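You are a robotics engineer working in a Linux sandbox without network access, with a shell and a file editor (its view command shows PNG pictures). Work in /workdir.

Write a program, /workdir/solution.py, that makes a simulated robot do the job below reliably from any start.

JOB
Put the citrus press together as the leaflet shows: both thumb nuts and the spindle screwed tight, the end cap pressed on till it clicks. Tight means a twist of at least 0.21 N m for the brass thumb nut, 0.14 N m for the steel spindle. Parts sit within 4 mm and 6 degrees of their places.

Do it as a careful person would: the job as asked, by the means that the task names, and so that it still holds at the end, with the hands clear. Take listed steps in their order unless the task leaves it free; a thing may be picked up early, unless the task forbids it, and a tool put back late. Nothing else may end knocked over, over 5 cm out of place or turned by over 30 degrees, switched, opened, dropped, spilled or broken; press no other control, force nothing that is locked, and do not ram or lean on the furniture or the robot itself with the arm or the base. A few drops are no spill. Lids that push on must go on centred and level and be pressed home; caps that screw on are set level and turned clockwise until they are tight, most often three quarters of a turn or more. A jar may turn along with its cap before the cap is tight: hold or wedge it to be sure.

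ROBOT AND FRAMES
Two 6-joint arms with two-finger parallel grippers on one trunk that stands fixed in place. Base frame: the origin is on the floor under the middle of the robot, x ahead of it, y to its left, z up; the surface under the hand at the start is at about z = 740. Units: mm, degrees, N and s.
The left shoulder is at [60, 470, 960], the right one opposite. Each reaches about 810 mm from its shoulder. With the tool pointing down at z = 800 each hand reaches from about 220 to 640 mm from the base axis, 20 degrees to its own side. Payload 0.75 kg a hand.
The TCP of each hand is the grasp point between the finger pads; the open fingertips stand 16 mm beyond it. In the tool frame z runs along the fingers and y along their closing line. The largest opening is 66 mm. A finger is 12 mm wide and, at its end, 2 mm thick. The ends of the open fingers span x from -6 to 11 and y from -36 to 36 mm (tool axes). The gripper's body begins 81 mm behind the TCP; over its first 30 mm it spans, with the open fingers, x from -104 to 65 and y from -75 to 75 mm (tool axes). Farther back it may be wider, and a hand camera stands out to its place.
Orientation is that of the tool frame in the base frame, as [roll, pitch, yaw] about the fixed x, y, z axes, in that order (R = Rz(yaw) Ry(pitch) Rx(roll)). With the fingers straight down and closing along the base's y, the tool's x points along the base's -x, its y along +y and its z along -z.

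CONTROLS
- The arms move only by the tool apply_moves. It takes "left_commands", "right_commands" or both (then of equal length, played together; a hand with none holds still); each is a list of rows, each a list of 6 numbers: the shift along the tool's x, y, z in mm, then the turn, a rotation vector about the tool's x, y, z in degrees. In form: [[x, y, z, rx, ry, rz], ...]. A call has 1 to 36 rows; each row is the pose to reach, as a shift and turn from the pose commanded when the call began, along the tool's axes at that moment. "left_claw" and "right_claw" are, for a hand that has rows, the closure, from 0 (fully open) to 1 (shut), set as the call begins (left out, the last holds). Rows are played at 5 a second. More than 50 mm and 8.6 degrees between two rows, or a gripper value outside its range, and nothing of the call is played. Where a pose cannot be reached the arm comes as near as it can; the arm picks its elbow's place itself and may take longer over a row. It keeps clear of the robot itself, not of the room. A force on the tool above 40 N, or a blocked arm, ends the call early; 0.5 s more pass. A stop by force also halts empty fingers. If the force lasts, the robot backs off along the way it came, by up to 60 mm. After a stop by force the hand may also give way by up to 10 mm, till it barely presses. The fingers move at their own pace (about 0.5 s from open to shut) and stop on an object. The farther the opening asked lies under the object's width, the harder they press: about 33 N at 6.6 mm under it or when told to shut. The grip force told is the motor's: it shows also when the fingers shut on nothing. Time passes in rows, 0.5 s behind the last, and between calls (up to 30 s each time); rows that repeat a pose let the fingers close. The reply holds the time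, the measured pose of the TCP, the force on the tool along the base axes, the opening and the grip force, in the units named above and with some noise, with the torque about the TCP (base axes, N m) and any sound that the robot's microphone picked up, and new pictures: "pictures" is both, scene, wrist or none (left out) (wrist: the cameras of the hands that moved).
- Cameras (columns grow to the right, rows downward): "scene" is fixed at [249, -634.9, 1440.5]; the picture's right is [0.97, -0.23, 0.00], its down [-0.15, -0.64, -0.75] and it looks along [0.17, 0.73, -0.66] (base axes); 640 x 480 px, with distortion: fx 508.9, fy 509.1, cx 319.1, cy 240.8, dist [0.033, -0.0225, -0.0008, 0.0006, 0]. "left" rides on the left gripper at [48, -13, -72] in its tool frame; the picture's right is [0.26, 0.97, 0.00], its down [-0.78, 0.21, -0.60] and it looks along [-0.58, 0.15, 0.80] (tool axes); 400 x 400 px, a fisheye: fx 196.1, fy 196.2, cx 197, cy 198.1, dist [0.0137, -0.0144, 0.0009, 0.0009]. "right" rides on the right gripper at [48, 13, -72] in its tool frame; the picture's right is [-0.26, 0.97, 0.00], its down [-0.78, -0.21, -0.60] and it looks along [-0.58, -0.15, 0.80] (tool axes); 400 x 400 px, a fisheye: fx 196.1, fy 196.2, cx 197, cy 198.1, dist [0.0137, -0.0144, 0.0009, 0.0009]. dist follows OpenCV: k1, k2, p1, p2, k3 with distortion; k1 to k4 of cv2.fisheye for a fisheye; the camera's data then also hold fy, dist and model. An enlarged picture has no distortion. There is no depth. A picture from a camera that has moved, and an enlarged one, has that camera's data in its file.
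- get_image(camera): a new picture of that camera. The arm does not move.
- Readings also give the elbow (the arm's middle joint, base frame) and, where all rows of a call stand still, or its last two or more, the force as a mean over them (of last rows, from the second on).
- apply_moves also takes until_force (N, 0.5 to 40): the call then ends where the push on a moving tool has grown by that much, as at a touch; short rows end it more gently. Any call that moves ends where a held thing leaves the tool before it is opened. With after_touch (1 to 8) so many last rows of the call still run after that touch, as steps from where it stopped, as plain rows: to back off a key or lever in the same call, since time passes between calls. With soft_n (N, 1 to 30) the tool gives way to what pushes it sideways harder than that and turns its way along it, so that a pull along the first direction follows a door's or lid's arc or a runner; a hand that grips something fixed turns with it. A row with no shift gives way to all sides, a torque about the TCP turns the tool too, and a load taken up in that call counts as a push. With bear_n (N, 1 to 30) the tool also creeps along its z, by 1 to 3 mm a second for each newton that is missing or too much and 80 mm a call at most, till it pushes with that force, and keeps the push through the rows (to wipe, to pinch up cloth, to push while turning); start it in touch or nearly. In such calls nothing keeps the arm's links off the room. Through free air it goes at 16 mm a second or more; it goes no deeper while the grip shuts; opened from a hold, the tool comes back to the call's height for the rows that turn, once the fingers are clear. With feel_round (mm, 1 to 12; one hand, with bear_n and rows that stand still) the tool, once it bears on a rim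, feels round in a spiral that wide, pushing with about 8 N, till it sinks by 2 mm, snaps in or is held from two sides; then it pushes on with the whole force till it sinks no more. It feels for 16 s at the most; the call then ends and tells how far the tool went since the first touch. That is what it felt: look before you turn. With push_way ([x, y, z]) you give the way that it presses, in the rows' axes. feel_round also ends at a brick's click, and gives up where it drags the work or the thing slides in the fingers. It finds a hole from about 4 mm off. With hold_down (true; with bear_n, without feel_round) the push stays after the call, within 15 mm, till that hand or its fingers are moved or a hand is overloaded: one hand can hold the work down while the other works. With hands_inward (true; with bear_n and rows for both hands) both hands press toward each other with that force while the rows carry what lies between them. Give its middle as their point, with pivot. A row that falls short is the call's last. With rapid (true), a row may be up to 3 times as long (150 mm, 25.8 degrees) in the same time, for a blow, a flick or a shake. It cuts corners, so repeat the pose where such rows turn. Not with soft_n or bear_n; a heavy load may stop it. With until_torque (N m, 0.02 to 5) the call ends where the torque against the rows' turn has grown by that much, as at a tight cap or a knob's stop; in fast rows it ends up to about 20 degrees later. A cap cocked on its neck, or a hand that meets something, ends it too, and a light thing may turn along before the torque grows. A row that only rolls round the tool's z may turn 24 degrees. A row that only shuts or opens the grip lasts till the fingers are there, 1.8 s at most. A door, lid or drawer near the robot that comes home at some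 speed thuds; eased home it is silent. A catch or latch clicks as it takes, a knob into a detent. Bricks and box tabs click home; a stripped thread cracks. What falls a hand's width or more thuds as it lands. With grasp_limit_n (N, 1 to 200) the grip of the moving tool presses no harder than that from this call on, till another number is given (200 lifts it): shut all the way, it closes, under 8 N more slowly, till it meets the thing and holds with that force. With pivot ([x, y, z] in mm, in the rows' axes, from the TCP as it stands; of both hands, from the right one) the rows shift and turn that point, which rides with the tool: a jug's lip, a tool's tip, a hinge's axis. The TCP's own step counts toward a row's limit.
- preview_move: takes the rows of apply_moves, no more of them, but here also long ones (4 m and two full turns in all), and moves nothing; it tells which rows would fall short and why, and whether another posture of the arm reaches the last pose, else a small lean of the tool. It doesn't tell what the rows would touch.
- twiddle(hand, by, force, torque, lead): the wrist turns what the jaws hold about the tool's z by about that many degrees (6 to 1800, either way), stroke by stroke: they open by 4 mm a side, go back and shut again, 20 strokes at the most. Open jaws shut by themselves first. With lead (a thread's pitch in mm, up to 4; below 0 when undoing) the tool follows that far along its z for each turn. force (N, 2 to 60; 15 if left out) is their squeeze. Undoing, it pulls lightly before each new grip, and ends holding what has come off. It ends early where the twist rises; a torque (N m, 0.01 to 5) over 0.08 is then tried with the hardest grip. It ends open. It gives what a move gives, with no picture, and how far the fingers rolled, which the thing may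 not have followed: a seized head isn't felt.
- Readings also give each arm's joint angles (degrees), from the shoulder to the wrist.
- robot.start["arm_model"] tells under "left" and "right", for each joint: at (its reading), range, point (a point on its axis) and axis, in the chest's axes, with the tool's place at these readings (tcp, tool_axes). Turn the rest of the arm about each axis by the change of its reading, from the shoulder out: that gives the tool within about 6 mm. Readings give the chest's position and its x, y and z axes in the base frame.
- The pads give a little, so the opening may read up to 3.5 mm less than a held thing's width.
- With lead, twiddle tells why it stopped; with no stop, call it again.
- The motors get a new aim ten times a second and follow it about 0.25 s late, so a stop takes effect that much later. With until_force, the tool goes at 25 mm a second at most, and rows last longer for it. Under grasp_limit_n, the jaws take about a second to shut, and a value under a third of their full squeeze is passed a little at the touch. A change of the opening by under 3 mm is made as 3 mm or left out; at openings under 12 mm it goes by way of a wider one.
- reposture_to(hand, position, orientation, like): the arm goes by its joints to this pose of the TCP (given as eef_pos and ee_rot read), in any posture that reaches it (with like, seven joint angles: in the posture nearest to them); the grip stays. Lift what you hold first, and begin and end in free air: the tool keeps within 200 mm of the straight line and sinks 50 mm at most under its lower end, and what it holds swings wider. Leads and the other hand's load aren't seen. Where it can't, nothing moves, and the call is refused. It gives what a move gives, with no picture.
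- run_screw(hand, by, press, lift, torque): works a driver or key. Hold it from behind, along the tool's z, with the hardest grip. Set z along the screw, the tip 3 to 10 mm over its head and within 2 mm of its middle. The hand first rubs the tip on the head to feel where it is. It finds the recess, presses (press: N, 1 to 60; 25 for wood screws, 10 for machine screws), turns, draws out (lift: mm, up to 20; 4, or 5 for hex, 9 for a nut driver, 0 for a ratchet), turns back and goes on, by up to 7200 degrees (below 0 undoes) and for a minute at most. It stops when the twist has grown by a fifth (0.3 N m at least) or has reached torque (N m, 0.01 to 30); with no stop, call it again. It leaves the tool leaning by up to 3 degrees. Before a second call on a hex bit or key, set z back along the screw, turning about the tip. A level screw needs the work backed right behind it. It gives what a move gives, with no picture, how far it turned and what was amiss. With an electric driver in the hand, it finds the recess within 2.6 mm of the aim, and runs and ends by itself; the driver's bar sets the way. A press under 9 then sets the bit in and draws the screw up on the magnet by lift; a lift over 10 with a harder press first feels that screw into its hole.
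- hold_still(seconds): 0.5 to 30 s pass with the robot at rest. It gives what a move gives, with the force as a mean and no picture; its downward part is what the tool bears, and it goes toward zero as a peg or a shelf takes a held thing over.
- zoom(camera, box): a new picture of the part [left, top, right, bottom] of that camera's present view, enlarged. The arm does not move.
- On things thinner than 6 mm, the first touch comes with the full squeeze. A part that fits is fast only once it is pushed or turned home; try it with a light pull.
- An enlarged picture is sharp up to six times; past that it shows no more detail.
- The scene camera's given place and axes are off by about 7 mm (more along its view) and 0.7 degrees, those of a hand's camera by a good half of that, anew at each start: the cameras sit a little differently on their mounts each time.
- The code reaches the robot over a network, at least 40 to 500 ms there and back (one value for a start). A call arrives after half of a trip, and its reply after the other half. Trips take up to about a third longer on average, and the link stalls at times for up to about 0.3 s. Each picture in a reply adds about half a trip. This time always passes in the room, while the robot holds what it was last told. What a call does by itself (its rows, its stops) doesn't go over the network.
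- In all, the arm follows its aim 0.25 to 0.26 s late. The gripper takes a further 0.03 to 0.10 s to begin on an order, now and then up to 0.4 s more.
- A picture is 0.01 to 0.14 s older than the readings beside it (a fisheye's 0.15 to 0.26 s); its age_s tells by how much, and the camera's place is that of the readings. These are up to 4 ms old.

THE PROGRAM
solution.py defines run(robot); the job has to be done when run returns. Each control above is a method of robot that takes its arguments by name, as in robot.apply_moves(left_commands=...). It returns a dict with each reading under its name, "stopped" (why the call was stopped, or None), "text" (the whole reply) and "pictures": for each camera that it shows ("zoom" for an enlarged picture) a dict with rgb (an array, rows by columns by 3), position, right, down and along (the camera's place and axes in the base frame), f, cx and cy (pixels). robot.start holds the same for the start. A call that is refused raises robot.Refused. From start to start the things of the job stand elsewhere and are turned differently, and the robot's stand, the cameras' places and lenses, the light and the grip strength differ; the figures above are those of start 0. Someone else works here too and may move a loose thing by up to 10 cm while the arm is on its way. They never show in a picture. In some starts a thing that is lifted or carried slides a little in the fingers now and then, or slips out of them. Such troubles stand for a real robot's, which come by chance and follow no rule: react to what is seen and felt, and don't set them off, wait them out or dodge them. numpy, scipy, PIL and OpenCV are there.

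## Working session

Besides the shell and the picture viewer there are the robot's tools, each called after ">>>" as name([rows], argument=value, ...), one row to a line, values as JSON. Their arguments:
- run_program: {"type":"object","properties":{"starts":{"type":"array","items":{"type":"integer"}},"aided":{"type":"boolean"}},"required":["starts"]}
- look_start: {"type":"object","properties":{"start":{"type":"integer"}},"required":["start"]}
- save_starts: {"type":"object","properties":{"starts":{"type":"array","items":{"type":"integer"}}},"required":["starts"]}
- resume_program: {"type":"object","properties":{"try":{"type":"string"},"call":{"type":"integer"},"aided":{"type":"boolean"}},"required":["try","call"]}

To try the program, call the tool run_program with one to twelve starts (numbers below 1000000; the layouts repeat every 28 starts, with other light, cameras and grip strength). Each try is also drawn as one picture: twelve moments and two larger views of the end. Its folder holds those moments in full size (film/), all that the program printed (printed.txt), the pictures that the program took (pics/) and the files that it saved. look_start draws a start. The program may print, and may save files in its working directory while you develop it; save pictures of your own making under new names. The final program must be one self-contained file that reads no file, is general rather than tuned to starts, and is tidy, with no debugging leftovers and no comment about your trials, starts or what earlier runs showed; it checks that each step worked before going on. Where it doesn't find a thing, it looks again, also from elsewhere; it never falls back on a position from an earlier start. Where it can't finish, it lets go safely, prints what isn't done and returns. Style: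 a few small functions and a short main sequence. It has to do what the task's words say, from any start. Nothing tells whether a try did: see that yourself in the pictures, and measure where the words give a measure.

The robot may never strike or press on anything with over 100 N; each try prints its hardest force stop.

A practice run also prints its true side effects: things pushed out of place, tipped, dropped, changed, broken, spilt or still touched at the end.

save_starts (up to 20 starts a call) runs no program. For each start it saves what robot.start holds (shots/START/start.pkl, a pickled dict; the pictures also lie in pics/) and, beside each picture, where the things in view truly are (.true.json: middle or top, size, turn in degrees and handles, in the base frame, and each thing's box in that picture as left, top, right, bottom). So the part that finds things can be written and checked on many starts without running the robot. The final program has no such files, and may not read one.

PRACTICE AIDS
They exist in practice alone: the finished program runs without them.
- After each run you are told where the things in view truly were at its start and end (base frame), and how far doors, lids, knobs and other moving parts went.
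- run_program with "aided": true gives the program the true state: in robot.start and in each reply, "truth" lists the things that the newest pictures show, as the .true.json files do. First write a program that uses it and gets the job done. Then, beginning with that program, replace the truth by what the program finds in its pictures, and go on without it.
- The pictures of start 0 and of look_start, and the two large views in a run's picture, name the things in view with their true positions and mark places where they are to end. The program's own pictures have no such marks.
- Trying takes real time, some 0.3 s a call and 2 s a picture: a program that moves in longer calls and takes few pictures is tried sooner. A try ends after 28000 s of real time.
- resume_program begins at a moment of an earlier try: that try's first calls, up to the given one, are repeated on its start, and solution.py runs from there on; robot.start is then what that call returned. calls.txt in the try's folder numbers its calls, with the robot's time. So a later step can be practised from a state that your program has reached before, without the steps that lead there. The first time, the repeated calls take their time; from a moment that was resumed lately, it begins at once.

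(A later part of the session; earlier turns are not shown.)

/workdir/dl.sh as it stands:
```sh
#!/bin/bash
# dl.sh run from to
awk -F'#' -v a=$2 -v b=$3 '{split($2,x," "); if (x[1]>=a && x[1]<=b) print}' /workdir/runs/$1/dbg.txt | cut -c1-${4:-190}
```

>>> run_program(starts=[44,46,48,49,50,51,52,53,54,55,58,70])

```text
start 44: the program ran to its end; ended at 5729 s after 2984 calls; force stops 0; side effects: none; picture: runs/041_start44/film.png
truly, at the start (base frame, mm): press base middle [461.0, -34.0, 857.0], turned -90.0 degrees; black drip dish middle [628.0, 287.0, 747.0], turned 135.0 degrees; juice beaker middle [585.0, -10.0, 770.0], turned -85.0 degrees; wide red bracket middle [534.0, 222.0, 744.0], turned -91.0 degrees; juice cone middle [662.0, -284.0, 754.0], turned -86.0 degrees; brass pip sieve middle [276.0, -176.0, 748.0], turned -2.0 degrees; ribbed reamer middle [343.0, -364.0, 757.0], turned 24.0 degrees; black sleeve middle [363.0, 24.0, 782.0], turned -138.0 degrees; return spring middle [646.0, -167.0, 767.0], turned 90.0 degrees; black sleeve middle [567.0, -87.0, 782.0], turned -17.0 degrees; return spring middle [373.0, -243.0, 767.0], turned 78.0 degrees; domed press plate middle [394.0, 155.0, 751.0], turned -99.0 degrees; narrow red bridge middle [285.0, 259.0, 747.0], turned -93.0 degrees; black handwheel middle [338.0, -89.0, 746.0], turned 168.0 degrees; brass thumb nut middle [537.0, 90.0, 747.0], turned 36.0 degrees; brass thumb nut middle [288.0, -21.0, 747.0], turned -77.0 degrees
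truly, at the end (base frame, mm): press base middle [388.0, 88.0, 857.0], turned -150.0 degrees; black drip dish middle [388.0, 88.0, 761.0], turned 59.0 degrees; juice beaker middle [389.0, 87.0, 788.0], turned -70.0 degrees; wide red bracket middle [388.0, 88.0, 849.0], turned -150.0 degrees; juice cone middle [388.0, 89.0, 847.0], turned -103.0 degrees; brass pip sieve middle [389.0, 89.0, 863.0], turned 28.0 degrees; ribbed reamer middle [388.0, 88.0, 881.0], turned 24.0 degrees; black sleeve middle [439.0, 116.0, 802.0], turned -165.0 degrees; return spring middle [337.0, 59.0, 880.0], turned 120.0 degrees; black sleeve middle [338.0, 59.0, 802.0], turned -1.0 degrees; return spring middle [438.0, 117.0, 880.0], turned 93.0 degrees; domed press plate middle [388.0, 88.0, 919.0], turned 30.0 degrees; narrow red bridge middle [389.0, 87.0, 954.0], turned 30.0 degrees; black handwheel middle [388.0, 88.0, 983.0], turned 153.0 degrees; brass thumb nut middle [438.0, 117.0, 968.0], turned -19.0 degrees; brass thumb nut middle [338.0, 59.0, 968.0], turned -85.0 degrees

start 46: the program ran to its end; ended at 3042 s after 2018 calls; force stops 0; side effects: none; picture: runs/041_start46/film.png
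truly, at the start (base frame, mm): press base middle [531.0, -33.0, 857.0], turned -179.0 degrees; black drip dish middle [663.0, 101.0, 747.0], turned -170.0 degrees; juice beaker middle [502.0, 263.0, 770.0], turned 164.0 degrees; wide red bracket middle [480.0, 120.0, 744.0], turned -90.0 degrees; juice cone middle [631.0, -224.0, 754.0], turned 171.0 degrees; brass pip sieve middle [326.0, -397.0, 748.0], turned -3.0 degrees; ribbed reamer middle [331.0, -113.0, 757.0], turned 3.0 degrees; black sleeve middle [660.0, -333.0, 782.0], turned -20.0 degrees; return spring middle [364.0, -457.0, 767.0], turned -43.0 degrees; black sleeve middle [285.0, -469.0, 782.0], turned -46.0 degrees; return spring middle [362.0, -225.0, 767.0], turned 165.0 degrees; domed press plate middle [396.0, 165.0, 751.0], turned 85.0 degrees; narrow red bridge middle [312.0, 176.0, 747.0], turned -103.0 degrees; black handwheel middle [291.0, -252.0, 746.0], turned 81.0 degrees; brass thumb nut middle [282.0, -46.0, 747.0], turned -57.0 degrees; brass thumb nut middle [381.0, -89.0, 747.0], turned -179.0 degrees
truly, at the end (base frame, mm): press base middle [353.0, 79.0, 857.0], turned 175.0 degrees; black drip dish middle [354.0, 79.0, 761.0], turned 131.0 degrees; juice beaker middle [353.0, 80.0, 788.0], turned 83.0 degrees; wide red bracket middle [353.0, 79.0, 849.0], turned 175.0 degrees; juice cone middle [354.0, 80.0, 847.0], turned -89.0 degrees; brass pip sieve middle [354.0, 79.0, 863.0], turned 112.0 degrees; ribbed reamer middle [355.0, 79.0, 881.0], turned 58.0 degrees; return spring middle [296.0, 84.0, 880.0], turned 57.0 degrees; black sleeve middle [296.0, 84.0, 802.0], turned -41.0 degrees; return spring middle [411.0, 73.0, 880.0], turned -141.0 degrees; domed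 press plate middle [354.0, 78.0, 919.0], turned 175.0 degrees; narrow red bridge middle [353.0, 78.0, 954.0], turned -5.0 degrees; black handwheel middle [353.0, 79.0, 983.0], turned 51.0 degrees; brass thumb nut middle [411.0, 73.0, 968.0], turned -123.0 degrees; brass thumb nut middle [295.0, 84.0, 968.0], turned 123.0 degrees; steel spindle middle [353.0, 78.0, 967.0], turned -92.0 degrees

start 48: the program ran to its end; ended at 2853 s after 1546 calls; force stops 0; side effects: none; picture: runs/041_start48/film.png
truly, at the start (base frame, mm): press base middle [476.0, -6.0, 857.0], turned -93.0 degrees; black drip dish middle [611.0, 26.0, 747.0], turned 105.0 degrees; juice beaker middle [604.0, 116.0, 770.0], turned 169.0 degrees; wide red bracket middle [488.0, 180.0, 744.0], turned 101.0 degrees; juice cone middle [306.0, -134.0, 754.0], turned -92.0 degrees; brass pip sieve middle [318.0, -182.0, 748.0], turned 165.0 degrees; ribbed reamer middle [338.0, -265.0, 757.0], turned 33.0 degrees; black sleeve middle [645.0, -106.0, 782.0], turned -100.0 degrees; return spring middle [388.0, -56.0, 767.0], turned -66.0 degrees; black sleeve middle [596.0, -113.0, 782.0], turned 177.0 degrees; return spring middle [650.0, -391.0, 767.0], turned 8.0 degrees; domed press plate middle [623.0, 330.0, 751.0], turned -16.0 degrees; narrow red bridge middle [312.0, 243.0, 747.0], turned -99.0 degrees; black handwheel middle [304.0, -43.0, 746.0], turned 50.0 degrees; brass thumb nut middle [393.0, 179.0, 747.0], turned 106.0 degrees; brass thumb nut middle [361.0, 53.0, 747.0], turned 111.0 degrees
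truly, at the end (base frame, mm): press base middle [394.0, 91.0, 857.0], turned -158.0 degrees; black drip dish middle [394.0, 91.0, 761.0], turned 96.0 degrees; juice beaker middle [395.0, 90.0, 788.0], turned 85.0 degrees; wide red bracket middle [394.0, 91.0, 849.0], turned -158.0 degrees; juice cone middle [395.0, 91.0, 847.0], turned -56.0 degrees; brass pip sieve middle [394.0, 91.0, 863.0], turned 170.0 degrees; ribbed reamer middle [395.0, 91.0, 881.0], turned -150.0 degrees; black sleeve middle [448.0, 113.0, 802.0], turned -38.0 degrees; return spring middle [448.0, 112.0, 880.0], turned -45.0 degrees; black sleeve middle [341.0, 70.0, 802.0], turned -162.0 degrees; return spring middle [340.0, 70.0, 880.0], turned 29.0 degrees; domed press plate middle [395.0, 91.0, 919.0], turned 22.0 degrees; narrow red bridge middle [394.0, 91.0, 954.0], turned 22.0 degrees; black handwheel middle [394.0, 91.0, 983.0], turned 87.0 degrees; brass thumb nut middle [340.0, 70.0, 968.0], turned 49.0 degrees; brass thumb nut middle [448.0, 113.0, 968.0], turned 68.0 degrees

start 49: the program ran to its end; ended at 2696 s after 2193 calls; force stops 0; side effects: cp nut1 on the floor; picture: runs/041_start49/film.png
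truly, at the start (base frame, mm): press base middle [540.0, 17.0, 857.0], turned -22.0 degrees; black drip dish middle [662.0, 262.0, 747.0], turned 96.0 degrees; juice beaker middle [606.0, 159.0, 770.0], turned 105.0 degrees; wide red bracket middle [511.0, 197.0, 744.0], turned -79.0 degrees; juice cone middle [467.0, -137.0, 755.0], turned -12.0 degrees; brass pip sieve middle [333.0, -171.0, 748.0], turned -102.0 degrees; ribbed reamer middle [315.0, -250.0, 757.0], turned -138.0 degrees; black sleeve middle [292.0, -365.0, 782.0], turned 12.0 degrees; return spring middle [377.0, -355.0, 767.0], turned -179.0 degrees; black sleeve middle [404.0, -139.0, 782.0], turned -2.0 degrees; return spring middle [650.0, -332.0, 767.0], turned 105.0 degrees; domed press plate middle [389.0, 226.0, 751.0], turned -77.0 degrees; narrow red bridge middle [291.0, 222.0, 747.0], turned 109.0 degrees; black handwheel middle [357.0, -70.0, 746.0], turned 91.0 degrees; brass thumb nut middle [340.0, 35.0, 747.0], turned -180.0 degrees; brass thumb nut middle [293.0, 100.0, 747.0], turned -92.0 degrees
truly, at the end (base frame, mm): press base middle [351.0, 91.0, 857.0], turned -20.0 degrees; black drip dish middle [352.0, 91.0, 761.0], turned 25.0 degrees; juice beaker middle [352.0, 93.0, 788.0], turned 40.0 degrees; wide red bracket middle [351.0, 92.0, 849.0], turned 160.0 degrees; juice cone middle [352.0, 92.0, 847.0], turned -29.0 degrees; brass pip sieve middle [352.0, 91.0, 863.0], turned -52.0 degrees; ribbed reamer middle [351.0, 92.0, 881.0], turned -82.0 degrees; black sleeve middle [405.0, 72.0, 802.0], turned -9.0 degrees; return spring middle [406.0, 72.0, 880.0], turned -113.0 degrees; black sleeve middle [296.0, 111.0, 802.0], turned -19.0 degrees; return spring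 middle [298.0, 111.0, 880.0], turned 174.0 degrees; domed press plate middle [351.0, 91.0, 919.0], turned -20.0 degrees; narrow red bridge middle [351.0, 92.0, 954.0], turned -20.0 degrees; black handwheel middle [357.0, -70.0, 746.0], turned 91.0 degrees; brass thumb nut middle [297.0, 111.0, 968.0], turned 126.0 degrees; brass thumb nut middle [925.0, -1164.0, 15.0], turned 128.0 degrees

start 50: the program ran to its end; ended at 2469 s after 1383 calls; force stops 0; side effects: none; picture: runs/041_start50/film.png
truly, at the start (base frame, mm): press base middle [533.0, 117.0, 857.0], turned -169.0 degrees; black drip dish middle [355.0, 143.0, 747.0], turned 62.0 degrees; juice beaker middle [693.0, 358.0, 770.0], turned 175.0 degrees; wide red bracket middle [546.0, 354.0, 744.0], turned -128.0 degrees; juice cone middle [355.0, -120.0, 754.0], turned -177.0 degrees; brass pip sieve middle [291.0, -71.0, 748.0], turned -134.0 degrees; ribbed reamer middle [341.0, -192.0, 757.0], turned 113.0 degrees; black sleeve middle [643.0, -59.0, 782.0], turned 175.0 degrees; return spring middle [331.0, -263.0, 767.0], turned -27.0 degrees; black sleeve middle [715.0, -169.0, 782.0], turned 17.0 degrees; return spring middle [281.0, -262.0, 767.0], turned -103.0 degrees; domed press plate middle [380.0, 350.0, 751.0], turned -99.0 degrees; narrow red bridge middle [310.0, 320.0, 747.0], turned -90.0 degrees; black handwheel middle [297.0, 36.0, 746.0], turned 131.0 degrees; brass thumb nut middle [370.0, 225.0, 747.0], turned -143.0 degrees; brass thumb nut middle [473.0, -21.0, 747.0], turned -70.0 degrees
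truly, at the end (base frame, mm): press base middle [408.0, 124.0, 857.0], turned -149.0 degrees; black drip dish middle [408.0, 125.0, 761.0], turned 91.0 degrees; juice beaker middle [408.0, 123.0, 788.0], turned 145.0 degrees; wide red bracket middle [407.0, 123.0, 849.0], turned 31.0 degrees; juice cone middle [408.0, 123.0, 847.0], turned 169.0 degrees; brass pip sieve middle [407.0, 122.0, 863.0], turned 165.0 degrees; ribbed reamer middle [406.0, 121.0, 881.0], turned 112.0 degrees; black sleeve middle [358.0, 94.0, 802.0], turned 177.0 degrees; return spring middle [458.0, 152.0, 880.0], turned 138.0 degrees; black sleeve middle [458.0, 153.0, 802.0], turned -13.0 degrees; return spring middle [358.0, 95.0, 880.0], turned -131.0 degrees; domed press plate middle [407.0, 123.0, 919.0], turned 30.0 degrees; narrow red bridge middle [407.0, 123.0, 954.0], turned 30.0 degrees; black handwheel middle [407.0, 123.0, 983.0], turned -139.0 degrees; brass thumb nut middle [358.0, 94.0, 968.0], turned -166.0 degrees; brass thumb nut middle [457.0, 153.0, 968.0], turned -49.0 degrees

start 51: the program ran to its end; ended at 2673 s after 1607 calls; force stops 0; side effects: none; picture: runs/041_start51/film.png
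truly, at the start (base frame, mm): press base middle [553.0, -110.0, 857.0], turned -17.0 degrees; black drip dish middle [645.0, 40.0, 747.0], turned -30.0 degrees; juice beaker middle [488.0, 287.0, 770.0], turned 103.0 degrees; wide red bracket middle [511.0, 138.0, 744.0], turned 92.0 degrees; juice cone middle [362.0, -245.0, 754.0], turned -136.0 degrees; brass pip sieve middle [362.0, 20.0, 748.0], turned -114.0 degrees; ribbed reamer middle [357.0, -382.0, 757.0], turned -142.0 degrees; black sleeve middle [524.0, 5.0, 782.0], turned 53.0 degrees; return spring middle [349.0, -78.0, 767.0], turned 171.0 degrees; black sleeve middle [782.0, -393.0, 782.0], turned 139.0 degrees; return spring middle [568.0, -451.0, 767.0], turned 143.0 degrees; domed press plate middle [673.0, 224.0, 751.0], turned -22.0 degrees; narrow red bridge middle [372.0, 242.0, 747.0], turned 50.0 degrees; black handwheel middle [385.0, -182.0, 746.0], turned -14.0 degrees; brass thumb nut middle [417.0, 137.0, 747.0], turned -11.0 degrees; brass thumb nut middle [615.0, 118.0, 747.0], turned -97.0 degrees
truly, at the end (base frame, mm): press base middle [367.0, 124.0, 857.0], turned -61.0 degrees; black drip dish middle [368.0, 124.0, 761.0], turned 45.0 degrees; juice beaker middle [368.0, 123.0, 788.0], turned 146.0 degrees; wide red bracket middle [368.0, 125.0, 849.0], turned -61.0 degrees; juice cone middle [368.0, 124.0, 847.0], turned -168.0 degrees; brass pip sieve middle [368.0, 124.0, 863.0], turned -55.0 degrees; ribbed reamer middle [368.0, 124.0, 881.0], turned 127.0 degrees; black sleeve middle [340.0, 175.0, 802.0], turned -11.0 degrees; return spring middle [339.0, 174.0, 880.0], turned -159.0 degrees; black sleeve middle [396.0, 74.0, 802.0], turned -145.0 degrees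; return spring middle [397.0, 74.0, 880.0], turned 141.0 degrees; domed press plate middle [368.0, 124.0, 919.0], turned -61.0 degrees; narrow red bridge middle [368.0, 125.0, 954.0], turned 119.0 degrees; black handwheel middle [368.0, 126.0, 983.0], turned 44.0 degrees; brass thumb nut middle [339.0, 175.0, 968.0], turned 6.0 degrees; brass thumb nut middle [396.0, 74.0, 968.0], turned -180.0 degrees

start 52: the program ran to its end; ended at 3839 s after 2410 calls; force stops 0; side effects: none; picture: runs/041_start52/film.png
truly, at the start (base frame, mm): press base middle [495.0, -33.0, 857.0], turned -179.0 degrees; black drip dish middle [490.0, 362.0, 747.0], turned -1.0 degrees; juice beaker middle [657.0, 264.0, 770.0], turned -140.0 degrees; wide red bracket middle [488.0, 234.0, 744.0], turned 89.0 degrees; juice cone middle [304.0, -33.0, 754.0], turned -32.0 degrees; brass pip sieve middle [319.0, -141.0, 748.0], turned -1.0 degrees; ribbed reamer middle [298.0, -314.0, 757.0], turned -101.0 degrees; black sleeve middle [620.0, 139.0, 782.0], turned 64.0 degrees; return spring middle [430.0, 125.0, 767.0], turned -47.0 degrees; black sleeve middle [304.0, -234.0, 782.0], turned -10.0 degrees; return spring middle [355.0, -255.0, 767.0], turned 139.0 degrees; domed press plate middle [393.0, 294.0, 751.0], turned -81.0 degrees; narrow red bridge middle [295.0, 301.0, 747.0], turned -92.0 degrees; black handwheel middle [357.0, 12.0, 746.0], turned 91.0 degrees; brass thumb nut middle [342.0, 157.0, 747.0], turned 168.0 degrees; brass thumb nut middle [564.0, 110.0, 747.0], turned 46.0 degrees
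truly, at the end (base frame, mm): press base middle [348.0, 90.0, 857.0], turned -175.0 degrees; black drip dish middle [349.0, 90.0, 761.0], turned -42.0 degrees; juice beaker middle [350.0, 90.0, 788.0], turned 180.0 degrees; wide red bracket middle [349.0, 90.0, 849.0], turned -175.0 degrees; juice cone middle [348.0, 91.0, 847.0], turned 92.0 degrees; brass pip sieve middle [349.0, 90.0, 863.0], turned 19.0 degrees; ribbed reamer middle [350.0, 89.0, 881.0], turned -82.0 degrees; black sleeve middle [406.0, 95.0, 802.0], turned -37.0 degrees; return spring middle [406.0, 96.0, 880.0], turned -104.0 degrees; black sleeve middle [291.0, 86.0, 802.0], turned -37.0 degrees; return spring middle [290.0, 85.0, 880.0], turned -155.0 degrees; domed press plate middle [348.0, 90.0, 919.0], turned 5.0 degrees; narrow red bridge middle [348.0, 90.0, 954.0], turned 5.0 degrees; black handwheel middle [348.0, 89.0, 983.0], turned 156.0 degrees; brass thumb nut middle [290.0, 85.0, 968.0], turned 119.0 degrees; brass thumb nut middle [406.0, 95.0, 968.0], turned -17.0 degrees

start 53: the simulator could not run this start; take another

start 54: the program ran to its end; ended at 3774 s after 2499 calls; force stops 0; side effects: none; picture: runs/041_start54/film.png
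truly, at the start (base frame, mm): press base middle [534.0, -17.0, 857.0], turned -161.0 degrees; black drip dish middle [511.0, 325.0, 747.0], turned -171.0 degrees; juice beaker middle [631.0, 174.0, 770.0], turned -85.0 degrees; wide red bracket middle [515.0, 178.0, 744.0], turned -83.0 degrees; juice cone middle [372.0, -328.0, 755.0], turned 116.0 degrees; brass pip sieve middle [372.0, -57.0, 748.0], turned 107.0 degrees; ribbed reamer middle [303.0, -241.0, 757.0], turned 127.0 degrees; black sleeve middle [668.0, -241.0, 782.0], turned -21.0 degrees; return spring middle [367.0, -122.0, 767.0], turned 163.0 degrees; black sleeve middle [371.0, -222.0, 782.0], turned -121.0 degrees; return spring middle [641.0, -169.0, 767.0], turned -119.0 degrees; domed press plate middle [387.0, 239.0, 751.0], turned -83.0 degrees; narrow red bridge middle [306.0, 231.0, 747.0], turned -88.0 degrees; black handwheel middle [310.0, 51.0, 746.0], turned -19.0 degrees; brass thumb nut middle [271.0, -79.0, 747.0], turned -29.0 degrees; brass thumb nut middle [317.0, -144.0, 747.0], turned 90.0 degrees
truly, at the end (base frame, mm): press base middle [367.0, 84.0, 857.0], turned -129.0 degrees; black drip dish middle [366.0, 83.0, 761.0], turned -139.0 degrees; juice beaker middle [368.0, 84.0, 788.0], turned -81.0 degrees; wide red bracket middle [368.0, 84.0, 849.0], turned 50.0 degrees; juice cone middle [368.0, 84.0, 847.0], turned 69.0 degrees; brass pip sieve middle [367.0, 84.0, 863.0], turned 137.0 degrees; ribbed reamer middle [368.0, 84.0, 881.0], turned -54.0 degrees; black sleeve middle [405.0, 128.0, 802.0], turned 3.0 degrees; return spring middle [404.0, 128.0, 880.0], turned -162.0 degrees; black sleeve middle [330.0, 40.0, 802.0], turned -117.0 degrees; return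 spring middle [330.0, 40.0, 880.0], turned -100.0 degrees; domed press plate middle [367.0, 83.0, 919.0], turned 50.0 degrees; narrow red bridge middle [367.0, 83.0, 954.0], turned -129.0 degrees; black handwheel middle [367.0, 83.0, 983.0], turned -29.0 degrees; brass thumb nut middle [404.0, 129.0, 968.0], turned -97.0 degrees; brass thumb nut middle [330.0, 39.0, 968.0], turned 18.0 degrees

start 55: the program ran to its end; ended at 2808 s after 1861 calls; force stops 0; side effects: none; picture: runs/041_start55/film.png
truly, at the start (base frame, mm): press base middle [490.0, -34.0, 857.0], turned -90.0 degrees; black drip dish middle [627.0, 293.0, 747.0], turned -169.0 degrees; juice beaker middle [622.0, 158.0, 770.0], turned 91.0 degrees; wide red bracket middle [486.0, 187.0, 744.0], turned -95.0 degrees; juice cone middle [351.0, -164.0, 754.0], turned -6.0 degrees; brass pip sieve middle [271.0, -239.0, 748.0], turned -172.0 degrees; ribbed reamer middle [309.0, -340.0, 757.0], turned -48.0 degrees; black sleeve middle [596.0, 47.0, 782.0], turned 154.0 degrees; return spring middle [340.0, -96.0, 767.0], turned -53.0 degrees; black sleeve middle [394.0, -37.0, 782.0], turned 14.0 degrees; return spring middle [596.0, -106.0, 767.0], turned -36.0 degrees; domed press plate middle [396.0, 166.0, 751.0], turned -87.0 degrees; narrow red bridge middle [309.0, 233.0, 747.0], turned -103.0 degrees; black handwheel middle [281.0, 23.0, 746.0], turned -18.0 degrees; brass thumb nut middle [447.0, 321.0, 747.0], turned -126.0 degrees; brass thumb nut middle [395.0, 27.0, 747.0], turned -30.0 degrees
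truly, at the end (base frame, mm): press base middle [389.0, 134.0, 857.0], turned -83.0 degrees; black drip dish middle [389.0, 133.0, 762.0], turned -116.0 degrees; juice beaker middle [389.0, 135.0, 789.0], turned 144.0 degrees; wide red bracket middle [389.0, 134.0, 849.0], turned 97.0 degrees; juice cone middle [388.0, 133.0, 847.0], turned 75.0 degrees; brass pip sieve middle [388.0, 134.0, 863.0], turned -165.0 degrees; ribbed reamer middle [389.0, 134.0, 881.0], turned 34.0 degrees; black sleeve middle [396.0, 76.0, 802.0], turned -138.0 degrees; return spring middle [381.0, 191.0, 880.0], turned -15.0 degrees; black sleeve middle [381.0, 191.0, 802.0], turned 126.0 degrees; return spring middle [396.0, 77.0, 880.0], turned 0.0 degrees; domed press plate middle [526.0, 30.0, 751.0], turned -75.0 degrees; narrow red bridge middle [343.0, 285.0, 747.0], turned 16.0 degrees; black handwheel middle [281.0, 23.0, 746.0], turned -18.0 degrees; brass thumb nut middle [447.0, 321.0, 747.0], turned -126.0 degrees; brass thumb nut middle [522.0, 347.0, 747.0], turned -15.0 degrees

start 58: the program ran to its end; ended at 3761 s after 1844 calls; force stops 0; side effects: none; picture: runs/041_start58/film.png
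truly, at the start (base frame, mm): press base middle [533.0, 0.0, 857.0], turned -169.0 degrees; black drip dish middle [728.0, 284.0, 747.0], turned 173.0 degrees; juice beaker middle [652.0, 179.0, 770.0], turned -5.0 degrees; wide red bracket middle [493.0, 217.0, 744.0], turned -80.0 degrees; juice cone middle [376.0, -14.0, 754.0], turned -81.0 degrees; brass pip sieve middle [325.0, -184.0, 748.0], turned 62.0 degrees; ribbed reamer middle [352.0, -364.0, 757.0], turned 63.0 degrees; black sleeve middle [629.0, -230.0, 782.0], turned 5.0 degrees; return spring middle [286.0, -314.0, 767.0], turned -70.0 degrees; black sleeve middle [336.0, -268.0, 782.0], turned -72.0 degrees; return spring middle [391.0, -172.0, 767.0], turned 2.0 degrees; domed press plate middle [388.0, 186.0, 751.0], turned -83.0 degrees; narrow red bridge middle [289.0, 225.0, 747.0], turned -70.0 degrees; black handwheel middle [430.0, -116.0, 746.0], turned 169.0 degrees; brass thumb nut middle [294.0, 7.0, 747.0], turned 26.0 degrees; brass thumb nut middle [287.0, -84.0, 747.0], turned -54.0 degrees
truly, at the end (base frame, mm): press base middle [352.0, 70.0, 857.0], turned -137.0 degrees; black drip dish middle [353.0, 69.0, 761.0], turned 150.0 degrees; juice beaker middle [352.0, 70.0, 788.0], turned -6.0 degrees; wide red bracket middle [353.0, 70.0, 849.0], turned 43.0 degrees; juice cone middle [354.0, 69.0, 847.0], turned -159.0 degrees; brass pip sieve middle [353.0, 69.0, 863.0], turned -47.0 degrees; ribbed reamer middle [353.0, 69.0, 881.0], turned 136.0 degrees; black sleeve middle [395.0, 109.0, 802.0], turned 111.0 degrees; return spring middle [309.0, 31.0, 880.0], turned -88.0 degrees; black sleeve middle [310.0, 31.0, 802.0], turned -44.0 degrees; return spring middle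 [394.0, 109.0, 880.0], turned 103.0 degrees; domed press plate middle [352.0, 69.0, 919.0], turned -137.0 degrees; narrow red bridge middle [352.0, 69.0, 954.0], turned -137.0 degrees; black handwheel middle [352.0, 70.0, 983.0], turned 137.0 degrees; brass thumb nut middle [310.0, 30.0, 968.0], turned -9.0 degrees; brass thumb nut middle [395.0, 109.0, 968.0], turned -142.0 degrees

start 70: the program ran to its end; ended at 2813 s after 1850 calls; force stops 0; side effects: none; picture: runs/041_start70/film.png
truly, at the start (base frame, mm): press base middle [500.0, 97.0, 857.0], turned 178.0 degrees; black drip dish middle [646.0, 324.0, 747.0], turned 90.0 degrees; juice beaker middle [619.0, 241.0, 770.0], turned 57.0 degrees; wide red bracket middle [505.0, 354.0, 744.0], turned 82.0 degrees; juice cone middle [304.0, 10.0, 754.0], turned 119.0 degrees; brass pip sieve middle [317.0, 131.0, 748.0], turned -91.0 degrees; ribbed reamer middle [365.0, -254.0, 757.0], turned 172.0 degrees; black sleeve middle [309.0, -169.0, 782.0], turned -126.0 degrees; return spring middle [352.0, -109.0, 767.0], turned 70.0 degrees; black sleeve middle [660.0, -243.0, 782.0], turned 164.0 degrees; return spring middle [307.0, -234.0, 767.0], turned -63.0 degrees; domed press plate middle [377.0, 331.0, 751.0], turned -95.0 degrees; narrow red bridge middle [296.0, 370.0, 747.0], turned -92.0 degrees; black handwheel middle [358.0, 12.0, 746.0], turned -8.0 degrees; brass thumb nut middle [527.0, -16.0, 747.0], turned 13.0 degrees; brass thumb nut middle [526.0, 202.0, 747.0], turned -61.0 degrees
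truly, at the end (base frame, mm): press base middle [387.0, 131.0, 857.0], turned 176.0 degrees; black drip dish middle [388.0, 131.0, 761.0], turned 37.0 degrees; juice beaker middle [389.0, 131.0, 788.0], turned -37.0 degrees; wide red bracket middle [386.0, 132.0, 849.0], turned 176.0 degrees; juice cone middle [387.0, 132.0, 847.0], turned 175.0 degrees; brass pip sieve middle [387.0, 131.0, 863.0], turned 9.0 degrees; ribbed reamer middle [388.0, 132.0, 881.0], turned -86.0 degrees; black sleeve middle [329.0, 136.0, 802.0], turned -114.0 degrees; return spring middle [328.0, 136.0, 880.0], turned 52.0 degrees; black sleeve middle [445.0, 128.0, 802.0], turned 178.0 degrees; return spring middle [445.0, 128.0, 880.0], turned -81.0 degrees; domed press plate middle [387.0, 132.0, 919.0], turned -4.0 degrees; narrow red bridge middle [387.0, 131.0, 954.0], turned -5.0 degrees; black handwheel middle [387.0, 131.0, 983.0], turned -72.0 degrees; brass thumb nut middle [444.0, 127.0, 968.0], turned 60.0 degrees; brass thumb nut middle [329.0, 136.0, 968.0], turned -149.0 degrees
```

```bash
cd /workdir; ls runs | grep '^04[1-9]'; python3 sm.py 041
```

```text
041_start44
041_start46
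041_start48
041_start49
041_start50
041_start51
041_start52
041_start53
041_start54
041_start55
041_start58
041_start70
== 041_start44 plate:l0 sleev:l0 nut:r0 nut:l25 sleev:l0 cap:l0 cap:l0 cap:l0 cap:l0 cap:l0 cap:l0 cap:l0 cap:l0 cap:l0 cap:l0 cap:l0 cap:l0 cap:l0 cap:l0 cap:l0 cap:l0 cap:l0 cap:l0 cap:l0 
  1645.5 #727 Trouble: the base did not come within reach [bring_base_near]
   cap:l37 cap:l37 cap:l37 cap:l37 cap:l37 cap:l37 cap:l37 cap:l37 cap:l37 cap:l37 cap:l37 cap:l37 cap:l37 cap:l37 cap:l37 cap:l37 cap:l37 cap:l37 cap:l37 cap:l37 cap:l37 cap:l37 cap:l37 cap:l37 
  3204.8 #1445 Trouble: the base did not come within reach [bring_base_near]
   handw:r0 towed [424 32] -116 towed [388  87] -150 dish:l45 OK beake:l60 OK sleev:l62 OK sleev:r62 OK brack:l10 OK cone:r25 cone:l60 OK sieve:l45 OK reame:r0 reame:l35 OK sprin:r55 
  4166.9 #2049 Trouble: the right arm cannot go there in a straight line [put_in, pass_gate, go, go]
   sprin:l35 OK sprin:r35 OK plate:l0 OK bridg:l0 OK nut:l0 OK n35 OK nut:l25 OK n33 OK spind:r55 ~ ~ OK n26 OK 
  5323.8 #2699 Trouble: the handwheel cannot be got to its place [put_in, fetch, next_move]
   
  5435.0 #2790 Trouble: the handwheel cannot be got to its place [put_in, fetch, next_move]
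   handw:r45 OK cap:r37 OK (snap#2977) OK 
  5727.3 #2984 The press is put together. 
   | 5727.3 s, real 9571 s cpu 1304 s 264 MB
== 041_start46 plate:l25 brack:l0 towed [458 17] -24 bridg:l0 towed [359 52] -19 towed [345 80] -6 dish:l45 (STOP#295) 
  580.6 #295 Trouble: stopped in row 17 (left hand): the held thing left the tool; the commanded pose is now the measured one [go, go, follow, follow, play]
   MISSING ['drip dish'] dish:r45 OK beake:l60 OK sleev:r55 OK sleev:r62 ~ OK 
  989.9 #564 Trouble: the bracket cannot be got to its place [put_in, fetch, next_move]
   
  1092.6 #657 Trouble: the bracket cannot be got to its place [put_in, fetch, next_move]
   
  1196.3 #755 Trouble: the bracket cannot be got to its place [put_in, fetch, next_move]
   brack:l25 brack:l10 OK cone:r45 OK sieve:r45 OK reame:r45 OK sprin:r35 OK sprin:r35 OK plate:l25 OK bridg:l0 OK nut:r25 OK n31 n35 OK nut:r38 ~ OK n29 n26 n26 OK spind:r40 ~ ~ OK n32 OK 
  2673.6 #1721 Trouble: the handwheel cannot be got to its place [put_in, fetch, next_move]
   
  2774.0 #1816 Trouble: the handwheel cannot be got to its place [put_in, fetch, next_move]
   handw:r35 ~ OK cap:r37 OK (snap#2011) OK 
  3040.9 #2018 The press is put together. 
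   | 3040.9 s, real 7239 s cpu 794 s 246 MB
== 041_start48 brack:l10 sprin:l35 nut:l0 towed [425 30] 55 sprin:l35 nut:l25 nut:l0 bridg:l0 nut:l0 towed [394  86] 21 beake:l25 dish:l45 OK beake:l60 ~ OK sleev:r62 OK sleev:r62 OK brack:l10 
  1254.3 #604 Trouble: the bracket is not where it was [put_in, fetch, pick, approach, confirm]
   brack:l10 OK cone:r60 OK sieve:l45 OK reame:r45 OK sprin:r35 ~ OK sprin:l35 OK plate:l0 OK bridg:l0 OK nut:l0 OK n37 OK nut:l25 OK n35 OK spind:r70 OK n31 OK handw:l12 OK cap:r37 OK (snap#1539) OK 
  2851.3 #1546 The press is put together. 
   | 2851.3 s, real 6553 s cpu 818 s 265 MB
== 041_start49 bridg:l0 (STOP#133) 
  148.5 #133 Trouble: stopped in row 5 (left hand): the held thing left the tool; the commanded pose is now the measured one [go, go, follow, follow, play]
   MISSING ['bridge'] plate:l0 cap:l0 nut:l0 towed [452  56] -17 nut:l0 towed [355 95] -19 dish:l45 OK beake:l60 OK sleev:r62 ~ OK sleev:r55 OK brack:l10 
  897.5 #588 Trouble: the bracket is not where it was [put_in, fetch, pick, approach, confirm]
   brack:l10 (STOP#697) (thud#697) 
  1024.2 #697 Trouble: stopped in row 6 (left hand): the held thing left the tool; the commanded pose is now the measured one [travel, fly, follow, follow, play]
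   brack:l10 OK cone:r45 OK sieve:r45 (STOP#905) 
  1238.6 #905 Trouble: stopped in row 4 (right hand): the held thing left the tool; the commanded pose is now the measured one [go, go, follow, follow, play]
   sieve:r45 OK reame:r45 OK sprin:r35 OK sprin:r35 OK plate:l0 OK bridg:l0 OK nut:l0 OK n34 OK nut:l0 (STOP#1423) (thud, thud#1423) 
  1872.5 #1423 Trouble: stopped in row 5 (left hand): the held thing left the tool; the commanded pose is now the measured one [go, go, follow, follow, play]
   (thud#1424) MISSING ['thumb nut'] MISSING ['thumb nut'] 
  1971.9 #1517 Trouble: the thumb nut was not found [screw_on, put_in, fetch]
   MISSING ['thumb nut'] MISSING ['thumb nut'] 
  2073.0 #1614 Trouble: the thumb nut was not found [screw_on, put_in, fetch]
   MISSING ['thumb nut'] MISSING ['thumb nut'] 
  2175.1 #1711 Trouble: the thumb nut was not found [screw_on, put_in, fetch]
   MISSING ['thumb nut'] MISSING ['thumb nut'] 
  2273.5 #1805 Trouble: the thumb nut was not found [screw_on, put_in, fetch]
   MISSING ['thumb nut'] MISSING ['thumb nut'] 
  2372.9 #1900 Trouble: the thumb nut was not found [screw_on, put_in, fetch]
   MISSING ['thumb nut'] MISSING ['thumb nut'] 
  2470.5 #1992 Trouble: the thumb nut was not found [screw_on, put_in, fetch]
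   MISSING ['thumb nut'] MISSING ['thumb nut'] 
  2571.2 #2090 Trouble: the thumb nut was not found [screw_on, put_in, fetch]
   MISSING ['thumb nut'] MISSING ['thumb nut'] 
  2675.9 #2185 Trouble: the thumb nut was not found [screw_on, put_in, fetch]
   
  2696.2 #2193 Given up (too many tries). Not done: thumb nut, spindle, handwheel, end cap [run]
   | 2696.2 s, real 6346 s cpu 970 s 271 MB
== 041_start50 dish:l0 towed [437 102] 13 nut:l0 towed [413 127] 31 dish:l45 OK beake:l60 ~ OK sleev:r55 OK sleev:r55 sleev:l62 OK brack:l10 OK cone:l45 OK sieve:l0 OK reame:l45 OK sprin:r35 ~ OK sprin:r35 sprin:l35 OK plate:l0 OK bridg:l0 OK nut:l0 OK n32 n24 OK nut:l38 OK n32 n38 OK spind:r90 spind:l70 ~ OK n26 OK handw:l0 OK cap:l0 OK (snap#1376) OK 
  2468.1 #1383 The press is put together. 
   | 2468.1 s, real 5861 s cpu 628 s 251 MB
== 041_start51 bridg:l0 sleev:l35 cap:l37 sieve:l0 nut:l0 brack:l0 towed [494 -51] -41 brack:l10 sleev:l0 towed [438 22] -52 sleev:l0 towed [390 102] -56 towed [366 122] -61 dish:l45 OK beake:l60 OK sleev:l62 ~ OK sleev:r55 OK brack:l10 OK cone:r60 OK sieve:l0 OK reame:r45 OK sprin:l35 (seated true ) OK sprin:r35 OK plate:l35 plate:l0 OK bridg:l0 OK nut:l0 OK n29 n34 OK nut:l38 ~ OK n30 n35 OK spind:r70 OK n28 OK handw:r45 OK cap:l0 OK (snap#1600) OK 
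  2672.2 #1607 The press is put together. 
   | 2672.2 s, real 4860 s cpu 257 s 271 MB
== 041_start52 sprin:l35 cone:r0 nut:l0 cone:l25 bridg:l0 
  326.7 #230 Trouble: the bridge is not where it was [bring_base_near, set_down, pick, approach, confirm]
   bridg:l0 plate:l0 plate:l0 plate:l0 plate:l0 plate:l0 plate:l0 plate:l0 plate:l0 plate:l0 plate:l0 plate:l0 plate:l0 plate:l0 plate:l0 plate:l0 plate:l0 plate:l0 plate:l0 plate:l0 plate:l0 plate:l0 plate:l0 plate:l0 
  1682.3 #938 Trouble: the base did not come within reach [bring_base_near]
   handw:l12 towed [438 14] -25 towed [356 62] -10 towed [356 88] 4 dish:l45 ~ ~ OK beake:l60 OK sleev:r62 OK sleev:l55 OK brack:l10 ~ OK cone:l0 OK sieve:r45 OK reame:r45 OK sprin:r35 OK sprin:l35 OK plate:l0 OK bridg:l0 OK nut:l0 OK n33 OK nut:l25 ~ OK n35 OK spind:r55 ~ OK n26 OK 
  3498.8 #2118 Trouble: the handwheel cannot be got to its place [put_in, fetch, next_move]
   
  3595.8 #2214 Trouble: the handwheel cannot be got to its place [put_in, fetch, next_move]
   handw:l0 OK cap:l37 OK (snap#2403) OK 
  3838.0 #2410 The press is put together. 
   | 3838.0 s, real 6778 s cpu 599 s 252 MB
== 041_start53 brack:l0 sprin:l35 cap:l0 towed [434 20] -124 bridg:l0 towed [387 59] -158
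== 041_start54 plate:l0 (STOP#129) 
  163.9 #129 Trouble: stopped in row 5 (left hand): the held thing left the tool; the commanded pose is now the measured one [go, go, follow, follow, play]
   plate:l0 bridg:l0 brack:l0 
  374.7 #269 Trouble: the bracket is not where it was [bring_base_near, set_down, pick, approach, confirm]
   brack:l10 towed [499 24] 52 brack:l10 sieve:r0 handw:l0 towed [446 59] 15 towed [374 81] 50 dish:l45 OK beake:l60 OK sleev:r62 OK sleev:r35 sleev:l55 OK brack:l10 (STOP#763) (thud, thud#763) 
  1145.5 #763 Trouble: stopped in row 19 (left hand): the held thing left the tool; the commanded pose is now the measured one [travel, fly, follow, follow, play]
   sieve:r0 cap:l37 nut:r38 sprin:r35 nut:r0 sieve:r0 nut:r38 reame:r25 
  1670.8 #1095 Trouble: the bracket did not get to its place [put_in, fetch]
   brack:r0 brack:l10 OK cone:r0 cone:l45 OK sieve:r0 sieve:l0 OK reame:r25 reame:l35 OK sprin:r35 OK sprin:r35 sprin:l35 OK plate:l0 OK bridg:l0 OK nut:r25 OK n27 n28 n24 OK nut:r48 OK n23 n22 n23 n24 OK spind:r55 ~ OK n26 OK 
  3429.8 #2210 Trouble: the handwheel cannot be got to its place [put_in, fetch, next_move]
   
  3527.6 #2303 Trouble: the handwheel cannot be got to its place [put_in, fetch, next_move]
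   handw:l0 OK cap:l37 OK (snap#2492) OK 
  3773.4 #2499 The press is put together. 
   | 3773.4 s, real 6619 s cpu 435 s 272 MB
== 041_start55 MISSING ['spindle'] MISSING ['spindle'] plate:l0 brack:l0 sleev:r35 nut:l0 towed [446 17] -120 plate:l0 sleev:l0 bridg:l0 bridg:l0 plate:l0 towed [398 53] -81 plate:l35 sprin:l35 cap:r0 towed [390 131] -83 dish:l45 ~ OK beake:l60 OK sleev:l55 OK sleev:l55 OK brack:l10 ~ OK cone:l45 OK sieve:r0 sieve:l45 OK reame:r0 reame:l35 OK sprin:l35 OK sprin:r35 ~ OK 
  2002.8 #1121 Trouble: the press plate cannot be got to its place [put_in, fetch, next_move]
   
  2110.5 #1211 Trouble: the press plate cannot be got to its place [put_in, fetch, next_move]
   
  2206.9 #1305 Trouble: the press plate cannot be got to its place [put_in, fetch, next_move]
   
  2302.5 #1397 Trouble: the press plate cannot be got to its place [put_in, fetch, next_move]
   
  2398.6 #1487 Trouble: the press plate cannot be got to its place [put_in, fetch, next_move]
   
  2494.8 #1579 Trouble: the press plate cannot be got to its place [put_in, fetch, next_move]
   
  2592.9 #1673 Trouble: the press plate cannot be got to its place [put_in, fetch, next_move]
   
  2690.2 #1763 Trouble: the press plate cannot be got to its place [put_in, fetch, next_move]
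   
  2787.1 #1853 Trouble: the press plate cannot be got to its place [put_in, fetch, next_move]
   
  2807.8 #1861 Given up (too many tries). Not done: press plate, bridge, thumb nut, thumb nut, spindle, handwheel, end cap [run]
   | 2807.8 s, real 6572 s cpu 1472 s 307 MB
== 041_start58 beake:l35 brack:l0 towed [526 60] 43 plate:l0 (STOP#225) 
  432.2 #225 Trouble: stopped in row 5 (left hand): the held thing left the tool; the commanded pose is now the measured one [go, go, follow, follow, play]
   plate:l0 cone:l0 cap:l0 towed [447  70] 16 cone:l0 nut:l0 (STOP#481) towed [416 55] 17 towed [355  72] 43 dish:l45 OK beake:l50 OK sleev:r55 OK sleev:r62 ~ OK brack:l10 OK cone:l0 OK sieve:l45 sieve:l0 OK reame:r0 reame:l45 OK sprin:r35 ~ (seated true ) OK sprin:r55 ~ OK plate:l0 ~ OK bridg:l0 ~ OK nut:l0 OK n33 OK nut:l25 ~ OK (STOP#1398) 
  2947.2 #1398 Trouble: stopped in row 3 (left hand): the held thing left the tool; the commanded pose is now the measured one [screw_on, run_down, roll]
   OK n36 OK spind:r55 OK n27 OK 
  3420.0 #1645 Trouble: the handwheel cannot be got to its place [put_in, fetch, next_move]
   handw:r25 ~ OK cap:l0 OK (snap#1837) OK 
  3758.9 #1844 The press is put together. 
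   | 3758.9 s, real 8670 s cpu 1584 s 268 MB
== 041_start70 sieve:l0 towed [427 145] -17 towed [388 136] -4 dish:l45 ~ ~ OK beake:l60 OK sleev:r55 OK sleev:r55 ~ OK brack:l10 OK cone:l0 OK sieve:l0 OK reame:r45 OK sprin:l35 OK sprin:r55 OK plate:l0 OK bridg:l0 OK nut:l0 OK n25 n28 n26 OK nut:r48 OK n27 n27 n23 OK 
  1803.8 #1111 Trouble: the spindle cannot be got to its place [screw_on, put_in, fetch, next_move]
   
  1906.9 #1202 Trouble: the spindle cannot be got to its place [screw_on, put_in, fetch, next_move]
   
  2010.7 #1292 Trouble: the spindle cannot be got to its place [screw_on, put_in, fetch, next_move]
   spind:r90 spind:l70 ~ OK n26 OK 
  2459.2 #1567 Trouble: the handwheel cannot be got to its place [put_in, fetch, next_move]
   
  2562.8 #1659 Trouble: the handwheel cannot be got to its place [put_in, fetch, next_move]
   handw:l12 OK cap:r48 OK (snap#1843) OK 
  2812.2 #1850 The press is put together. 
   | 2812.2 s, real 6768 s cpu 734 s 260 MB
```

```bash
cd /workdir; grep -h "PICK\|TOW" runs/041_start44/dbg.txt | sed -n '1,10p;24,30p' | cut -c1-150; echo; grep -h "PICK\|TOW" runs/041_start52/dbg.txt | sed -n '1,12p' | cut -c1-150; echo; grep -h "PICK\|TOW\|MISSING" runs/041_start55/dbg.txt | sed -n '1,22p' | cut -c1-420; echo; ./dl.sh 041_start49 1408 1426 170; grep -h "PICK\|TOW\|STOP" runs/041_start58/dbg.txt | sed -n '1,16p' | cut -c1-190
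```

```text
 133.4 #117 PICK press plate left [395. 156.] -> [405. 285. 740.] tilt 0 cost 3.4
 202.0 #142 PICK sleeve left [364.  25.] -> [450. 180. 740.] tilt 0 cost 1.0
 249.1 #166 PICK thumb nut right [289. -21.] -> [270. -75. 740.] tilt 0 cost 1.8
 293.0 #193 PICK thumb nut left [538.  91.] -> [525. 345. 740.] tilt 25 cost 3.0
 356.8 #217 PICK sleeve left [449. 180.] -> [465. 255. 740.] tilt 0 cost 0.9
 422.8 #242 PICK end cap left [321. 149.] -> [270.  15. 740.] tilt 0 cost 2.4
 469.1 #266 PICK end cap left [269.  15.] -> [450. 180. 740.] tilt 0 cost 2.5
 541.7 #292 PICK end cap left [450. 180.] -> [270.  15. 740.] tilt 0 cost 2.5
 609.6 #319 PICK end cap left [269.  15.] -> [450. 180. 740.] tilt 0 cost 2.5
 682.3 #345 PICK end cap left [450. 180.] -> [270.  15. 740.] tilt 0 cost 2.5
1596.0 #701 PICK end cap left [269. 134.] -> [270.   0. 740.] tilt 0 cost 2.5
1711.7 #805 PICK end cap left [267.  -2.] -> [270. 135. 740.] tilt 37 cost 3.2
1783.8 #831 PICK end cap left [272. 134.] -> [270.   0. 740.] tilt 37 cost 3.2
1840.0 #857 PICK end cap left [271.  -1.] -> [270. 135. 740.] tilt 37 cost 3.2
1912.2 #883 PICK end cap left [271. 133.] -> [270.   0. 740.] tilt 37 cost 3.2
1968.2 #909 PICK end cap left [271.  -0.] -> [270. 135. 740.] tilt 37 cost 3.2
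2040.5 #935 PICK end cap left [270. 134.] -> [270.   0. 740.] tilt 37 cost 3.2

 116.7 #118 PICK spring left [439. 124.] -> [600. 390. 740.] tilt 35 cost 2.4
 186.0 #143 PICK juice cone right [310. -33.] -> [300. -75. 740.] tilt 0 cost 1.6
 221.3 #168 PICK thumb nut left [351. 157.] -> [600. 315. 740.] tilt 0 cost 2.3
 259.4 #193 PICK juice cone left [300. -76.] -> [585. 240. 740.] tilt 25 cost 2.4
 310.1 #221 PICK bridge left [306. 301.] -> [315. 330. 740.] tilt 0 cost 2.5
 391.8 #313 PICK bridge left [310. 218.] -> [315. 330. 740.] tilt 0 cost 3.2
 432.9 #338 PICK press plate left [404. 294.] -> [405. 330. 740.] tilt 0 cost 3.4
 481.6 #363 PICK press plate left [405. 329.] -> [300. -15. 740.] tilt 0 cost 4.0
 544.8 #388 PICK press plate left [303. -17.] -> [405. 330. 740.] tilt 0 cost 5.6
 593.3 #417 PICK press plate left [406. 329.] -> [300. -15. 740.] tilt 0 cost 4.0
 654.8 #442 PICK press plate left [302. -17.] -> [405. 330. 740.] tilt 0 cost 4.1
 699.1 #468 PICK press plate left [407. 329.] -> [300. -15. 740.] tilt 0 cost 4.0

 197.8 #191 base(490,-37,0) sleev(597,44,0) sleev(394,-39,0) reame(306,-342,0) brack(488,185,-0) handw(281,22,-0) cap(265,-70,-0) dish(630,290,0) bridg(310,231,-0) rack(503,-273,-0) cone(350,-166,0) nut(449,319,0) sieve(269,-240,0) nut(396,25,-0) beake(624,155,-0) sprin(596,-110,-0) sprin(339,-98,0) plate(397,164,0) MISSING ['spindle']
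 197.8 #191 base(490,-37,0) sleev(597,44,0) sleev(394,-39,0) reame(306,-342,0) brack(488,185,-0) handw(281,22,-0) cap(265,-70,-0) dish(630,290,0) bridg(310,231,-0) rack(503,-273,-0) cone(350,-166,0) nut(449,319,0) sieve(269,-240,0) nut(396,25,-0) beake(624,155,-0) sprin(596,-110,-0) sprin(339,-98,0) plate(397,164,0) MISSING ['spindle']
 197.8 #191 PICK press plate left [397. 164.] -> [390. 195. 740.] tilt 0 cost 3.4
 262.4 #217 PICK bracket left [488. 185.] -> [525. 210. 740.] tilt 0 cost 4.0
 327.0 #243 PICK sleeve right [394. -39.] -> [270. 105. 740.] tilt 35 cost 2.2
 383.6 #271 PICK thumb nut left [396.  25.] -> [525. 345. 740.] tilt 0 cost 2.3
 438.1 #295 TOW 58.0 139 27 66 from [490.25 -36.93] -90 expect [445.13  19.46] -122
 498.7 #324 TOWED [446.12  17.62] -120
 498.7 #324 PICK press plate left [389. 193.] -> [405. 210. 740.] tilt 0 cost 3.5
 555.9 #351 PICK sleeve left [269. 106.] -> [375. 345. 740.] tilt 0 cost 0.8
 606.6 #376 PICK bridge left [310. 232.] -> [330. 240. 740.] tilt 0 cost 2.7
 678.5 #403 PICK bridge left [329. 240.] -> [345. 285. 740.] tilt 0 cost 2.7
 748.0 #430 PICK press plate left [406. 209.] -> [375. 210. 740.] tilt 0 cost 3.4
 812.8 #456 TOW -58.0 153 20 66 from [446.2  17.1] -120 expect [390.71  54.43] -85
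 883.1 #482 TOWED [398.61  53.86] -81
 883.1 #482 PICK press plate left [376. 210.] -> [525.  30. 740.] tilt 35 cost 5.4
 958.0 #508 PICK spring left [339. -98.] -> [ 270. -135.  740.] tilt 35 cost 2.0
1031.6 #535 PICK end cap right [265. -70.] -> [315. -90. 740.] tilt 0 cost 2.5
1098.5 #561 TOW 58.0 110 8 66 from [397.73  54.44] -81 expect [379.7  120.79] -87
1168.0 #586 TOWED [390.23 131.68] -83
1172.8 #590 PICK drip dish left [630. 290.] -> [390. 132. 755.] tilt 45 cost 5.6
1251.2 #634 PICK beaker left [624. 155.] -> [389. 132. 758.] tilt 60 cost 4.4

1852.9 #1409   look l r33 base 0.75 n40 s1.3; nut 0.84 n117 s0.8; plate 0.61 n232 s1.3; bridge 0.75 n249 s1.5
1852.9 #1410   look r r33 base 0.88 n34 s0.3; nut 0.74 n116 s1.2; plate 0.75 n194 s1.0; bridge 0.90 n196 s1.5
1852.9 #1410 DONE thumb nut offset [0. 0. 0.] [0. 0. 0.]
1852.9 #1410 CHECKPOINT nut-
1855.4 #1412 PICK thumb nut left [527. 361.] -> [412.  75. 969.] tilt 0 cost 2.0
1862.0 #1414     follow l 22 to [-13.  32.  84.   0.  64. -13.] dq [ 0.1 -0.   0.2  0.   0.3  0.1]
1864.0 #1417   look l r31 nut 0.73 n238 s1.5
1865.7 #1418     go l by [  0.9  -3.  -70.5] err [-0.8  0.3  1.1] 0.31 F [ 0. -0. -0.] 
1865.7 #1419   look l r31 nut 0.71 n254 s1.5
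1867.3 #1420     go l by [  1.4  -0.3 -19.4] err [-0.4 -0.1 -1.1] 0.42 F [-4.  0.  0.] 
1870.2 #1422     go l by [ 0.  0. 15.] err [-0.2 -0.3 -0.8] 0.26 F [ 1. -1. -3.] 
1872.5 #1423 apply_moves STOPPED stopped in row 5 (left hand): the held thing left the tool; the commanded pose is now the measured one
1872.5 #1423 HEARD thud, thud
1872.5 #1423 PRINT Trouble: stopped in row 5 (left hand): the held thing left the tool; the commanded pose is now the measured one ['go', 'go', 'follow', 'follow', 'play'
1873.9 #1424 HEARD thud
1878.3 #1425     follow l 18 to [  4. -19. 115. -37.  84.  93.] dq [ 0.5 -0.9  0.3 -0.2 -0.5  1.1]
 220.0 #137 PICK beaker left [655. 182.] -> [360. 330. 740.] tilt 35 cost 2.9
 298.1 #161 PICK bracket left [496. 220.] -> [615. 285. 740.] tilt 0 cost 5.0
 344.9 #185 TOW 58.0 102 35 66 from [535.39   1.31] 11 expect [530.39  68.68] 46
 405.6 #213 TOWED [526.62  60.63] 43
 405.6 #213 PICK press plate left [391. 187.] -> [495. 330. 740.] tilt 0 cost 3.3
 432.2 #225 apply_moves STOPPED stopped in row 5 (left hand): the held thing left the tool; the commanded pose is now the measured one
 532.0 #307 PICK press plate left [385. 188.] -> [450. 255. 740.] tilt 0 cost 4.1
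 613.6 #335 PICK juice cone left [378. -12.] -> [300.  90. 740.] tilt 0 cost 2.4
 692.0 #362 PICK end cap left [393.  79.] -> [540. 345. 740.] tilt 0 cost 2.6
 771.2 #388 TOW -58.0 155 21 72 from [526.44  58.81] 43 expect [449.82  75.99] 14
 857.5 #417 TOWED [447.6   70.26] 16
 857.5 #417 PICK juice cone left [300.  89.] -> [360. 255. 740.] tilt 0 cost 1.6
 937.5 #441 PICK thumb nut left [296.   8.] -> [450. 345. 740.] tilt 0 cost 1.8
1017.0 #466 TOW -58.0 -175 13 66 from [446.86  69.27] 16 expect [348.53  55.24] 11
1076.9 #481 apply_moves STOPPED stopped in row 2 (right hand): the arm was blocked; the commanded pose is now the measured one
1092.4 #489 TOWED [416.77  55.85] 17
```

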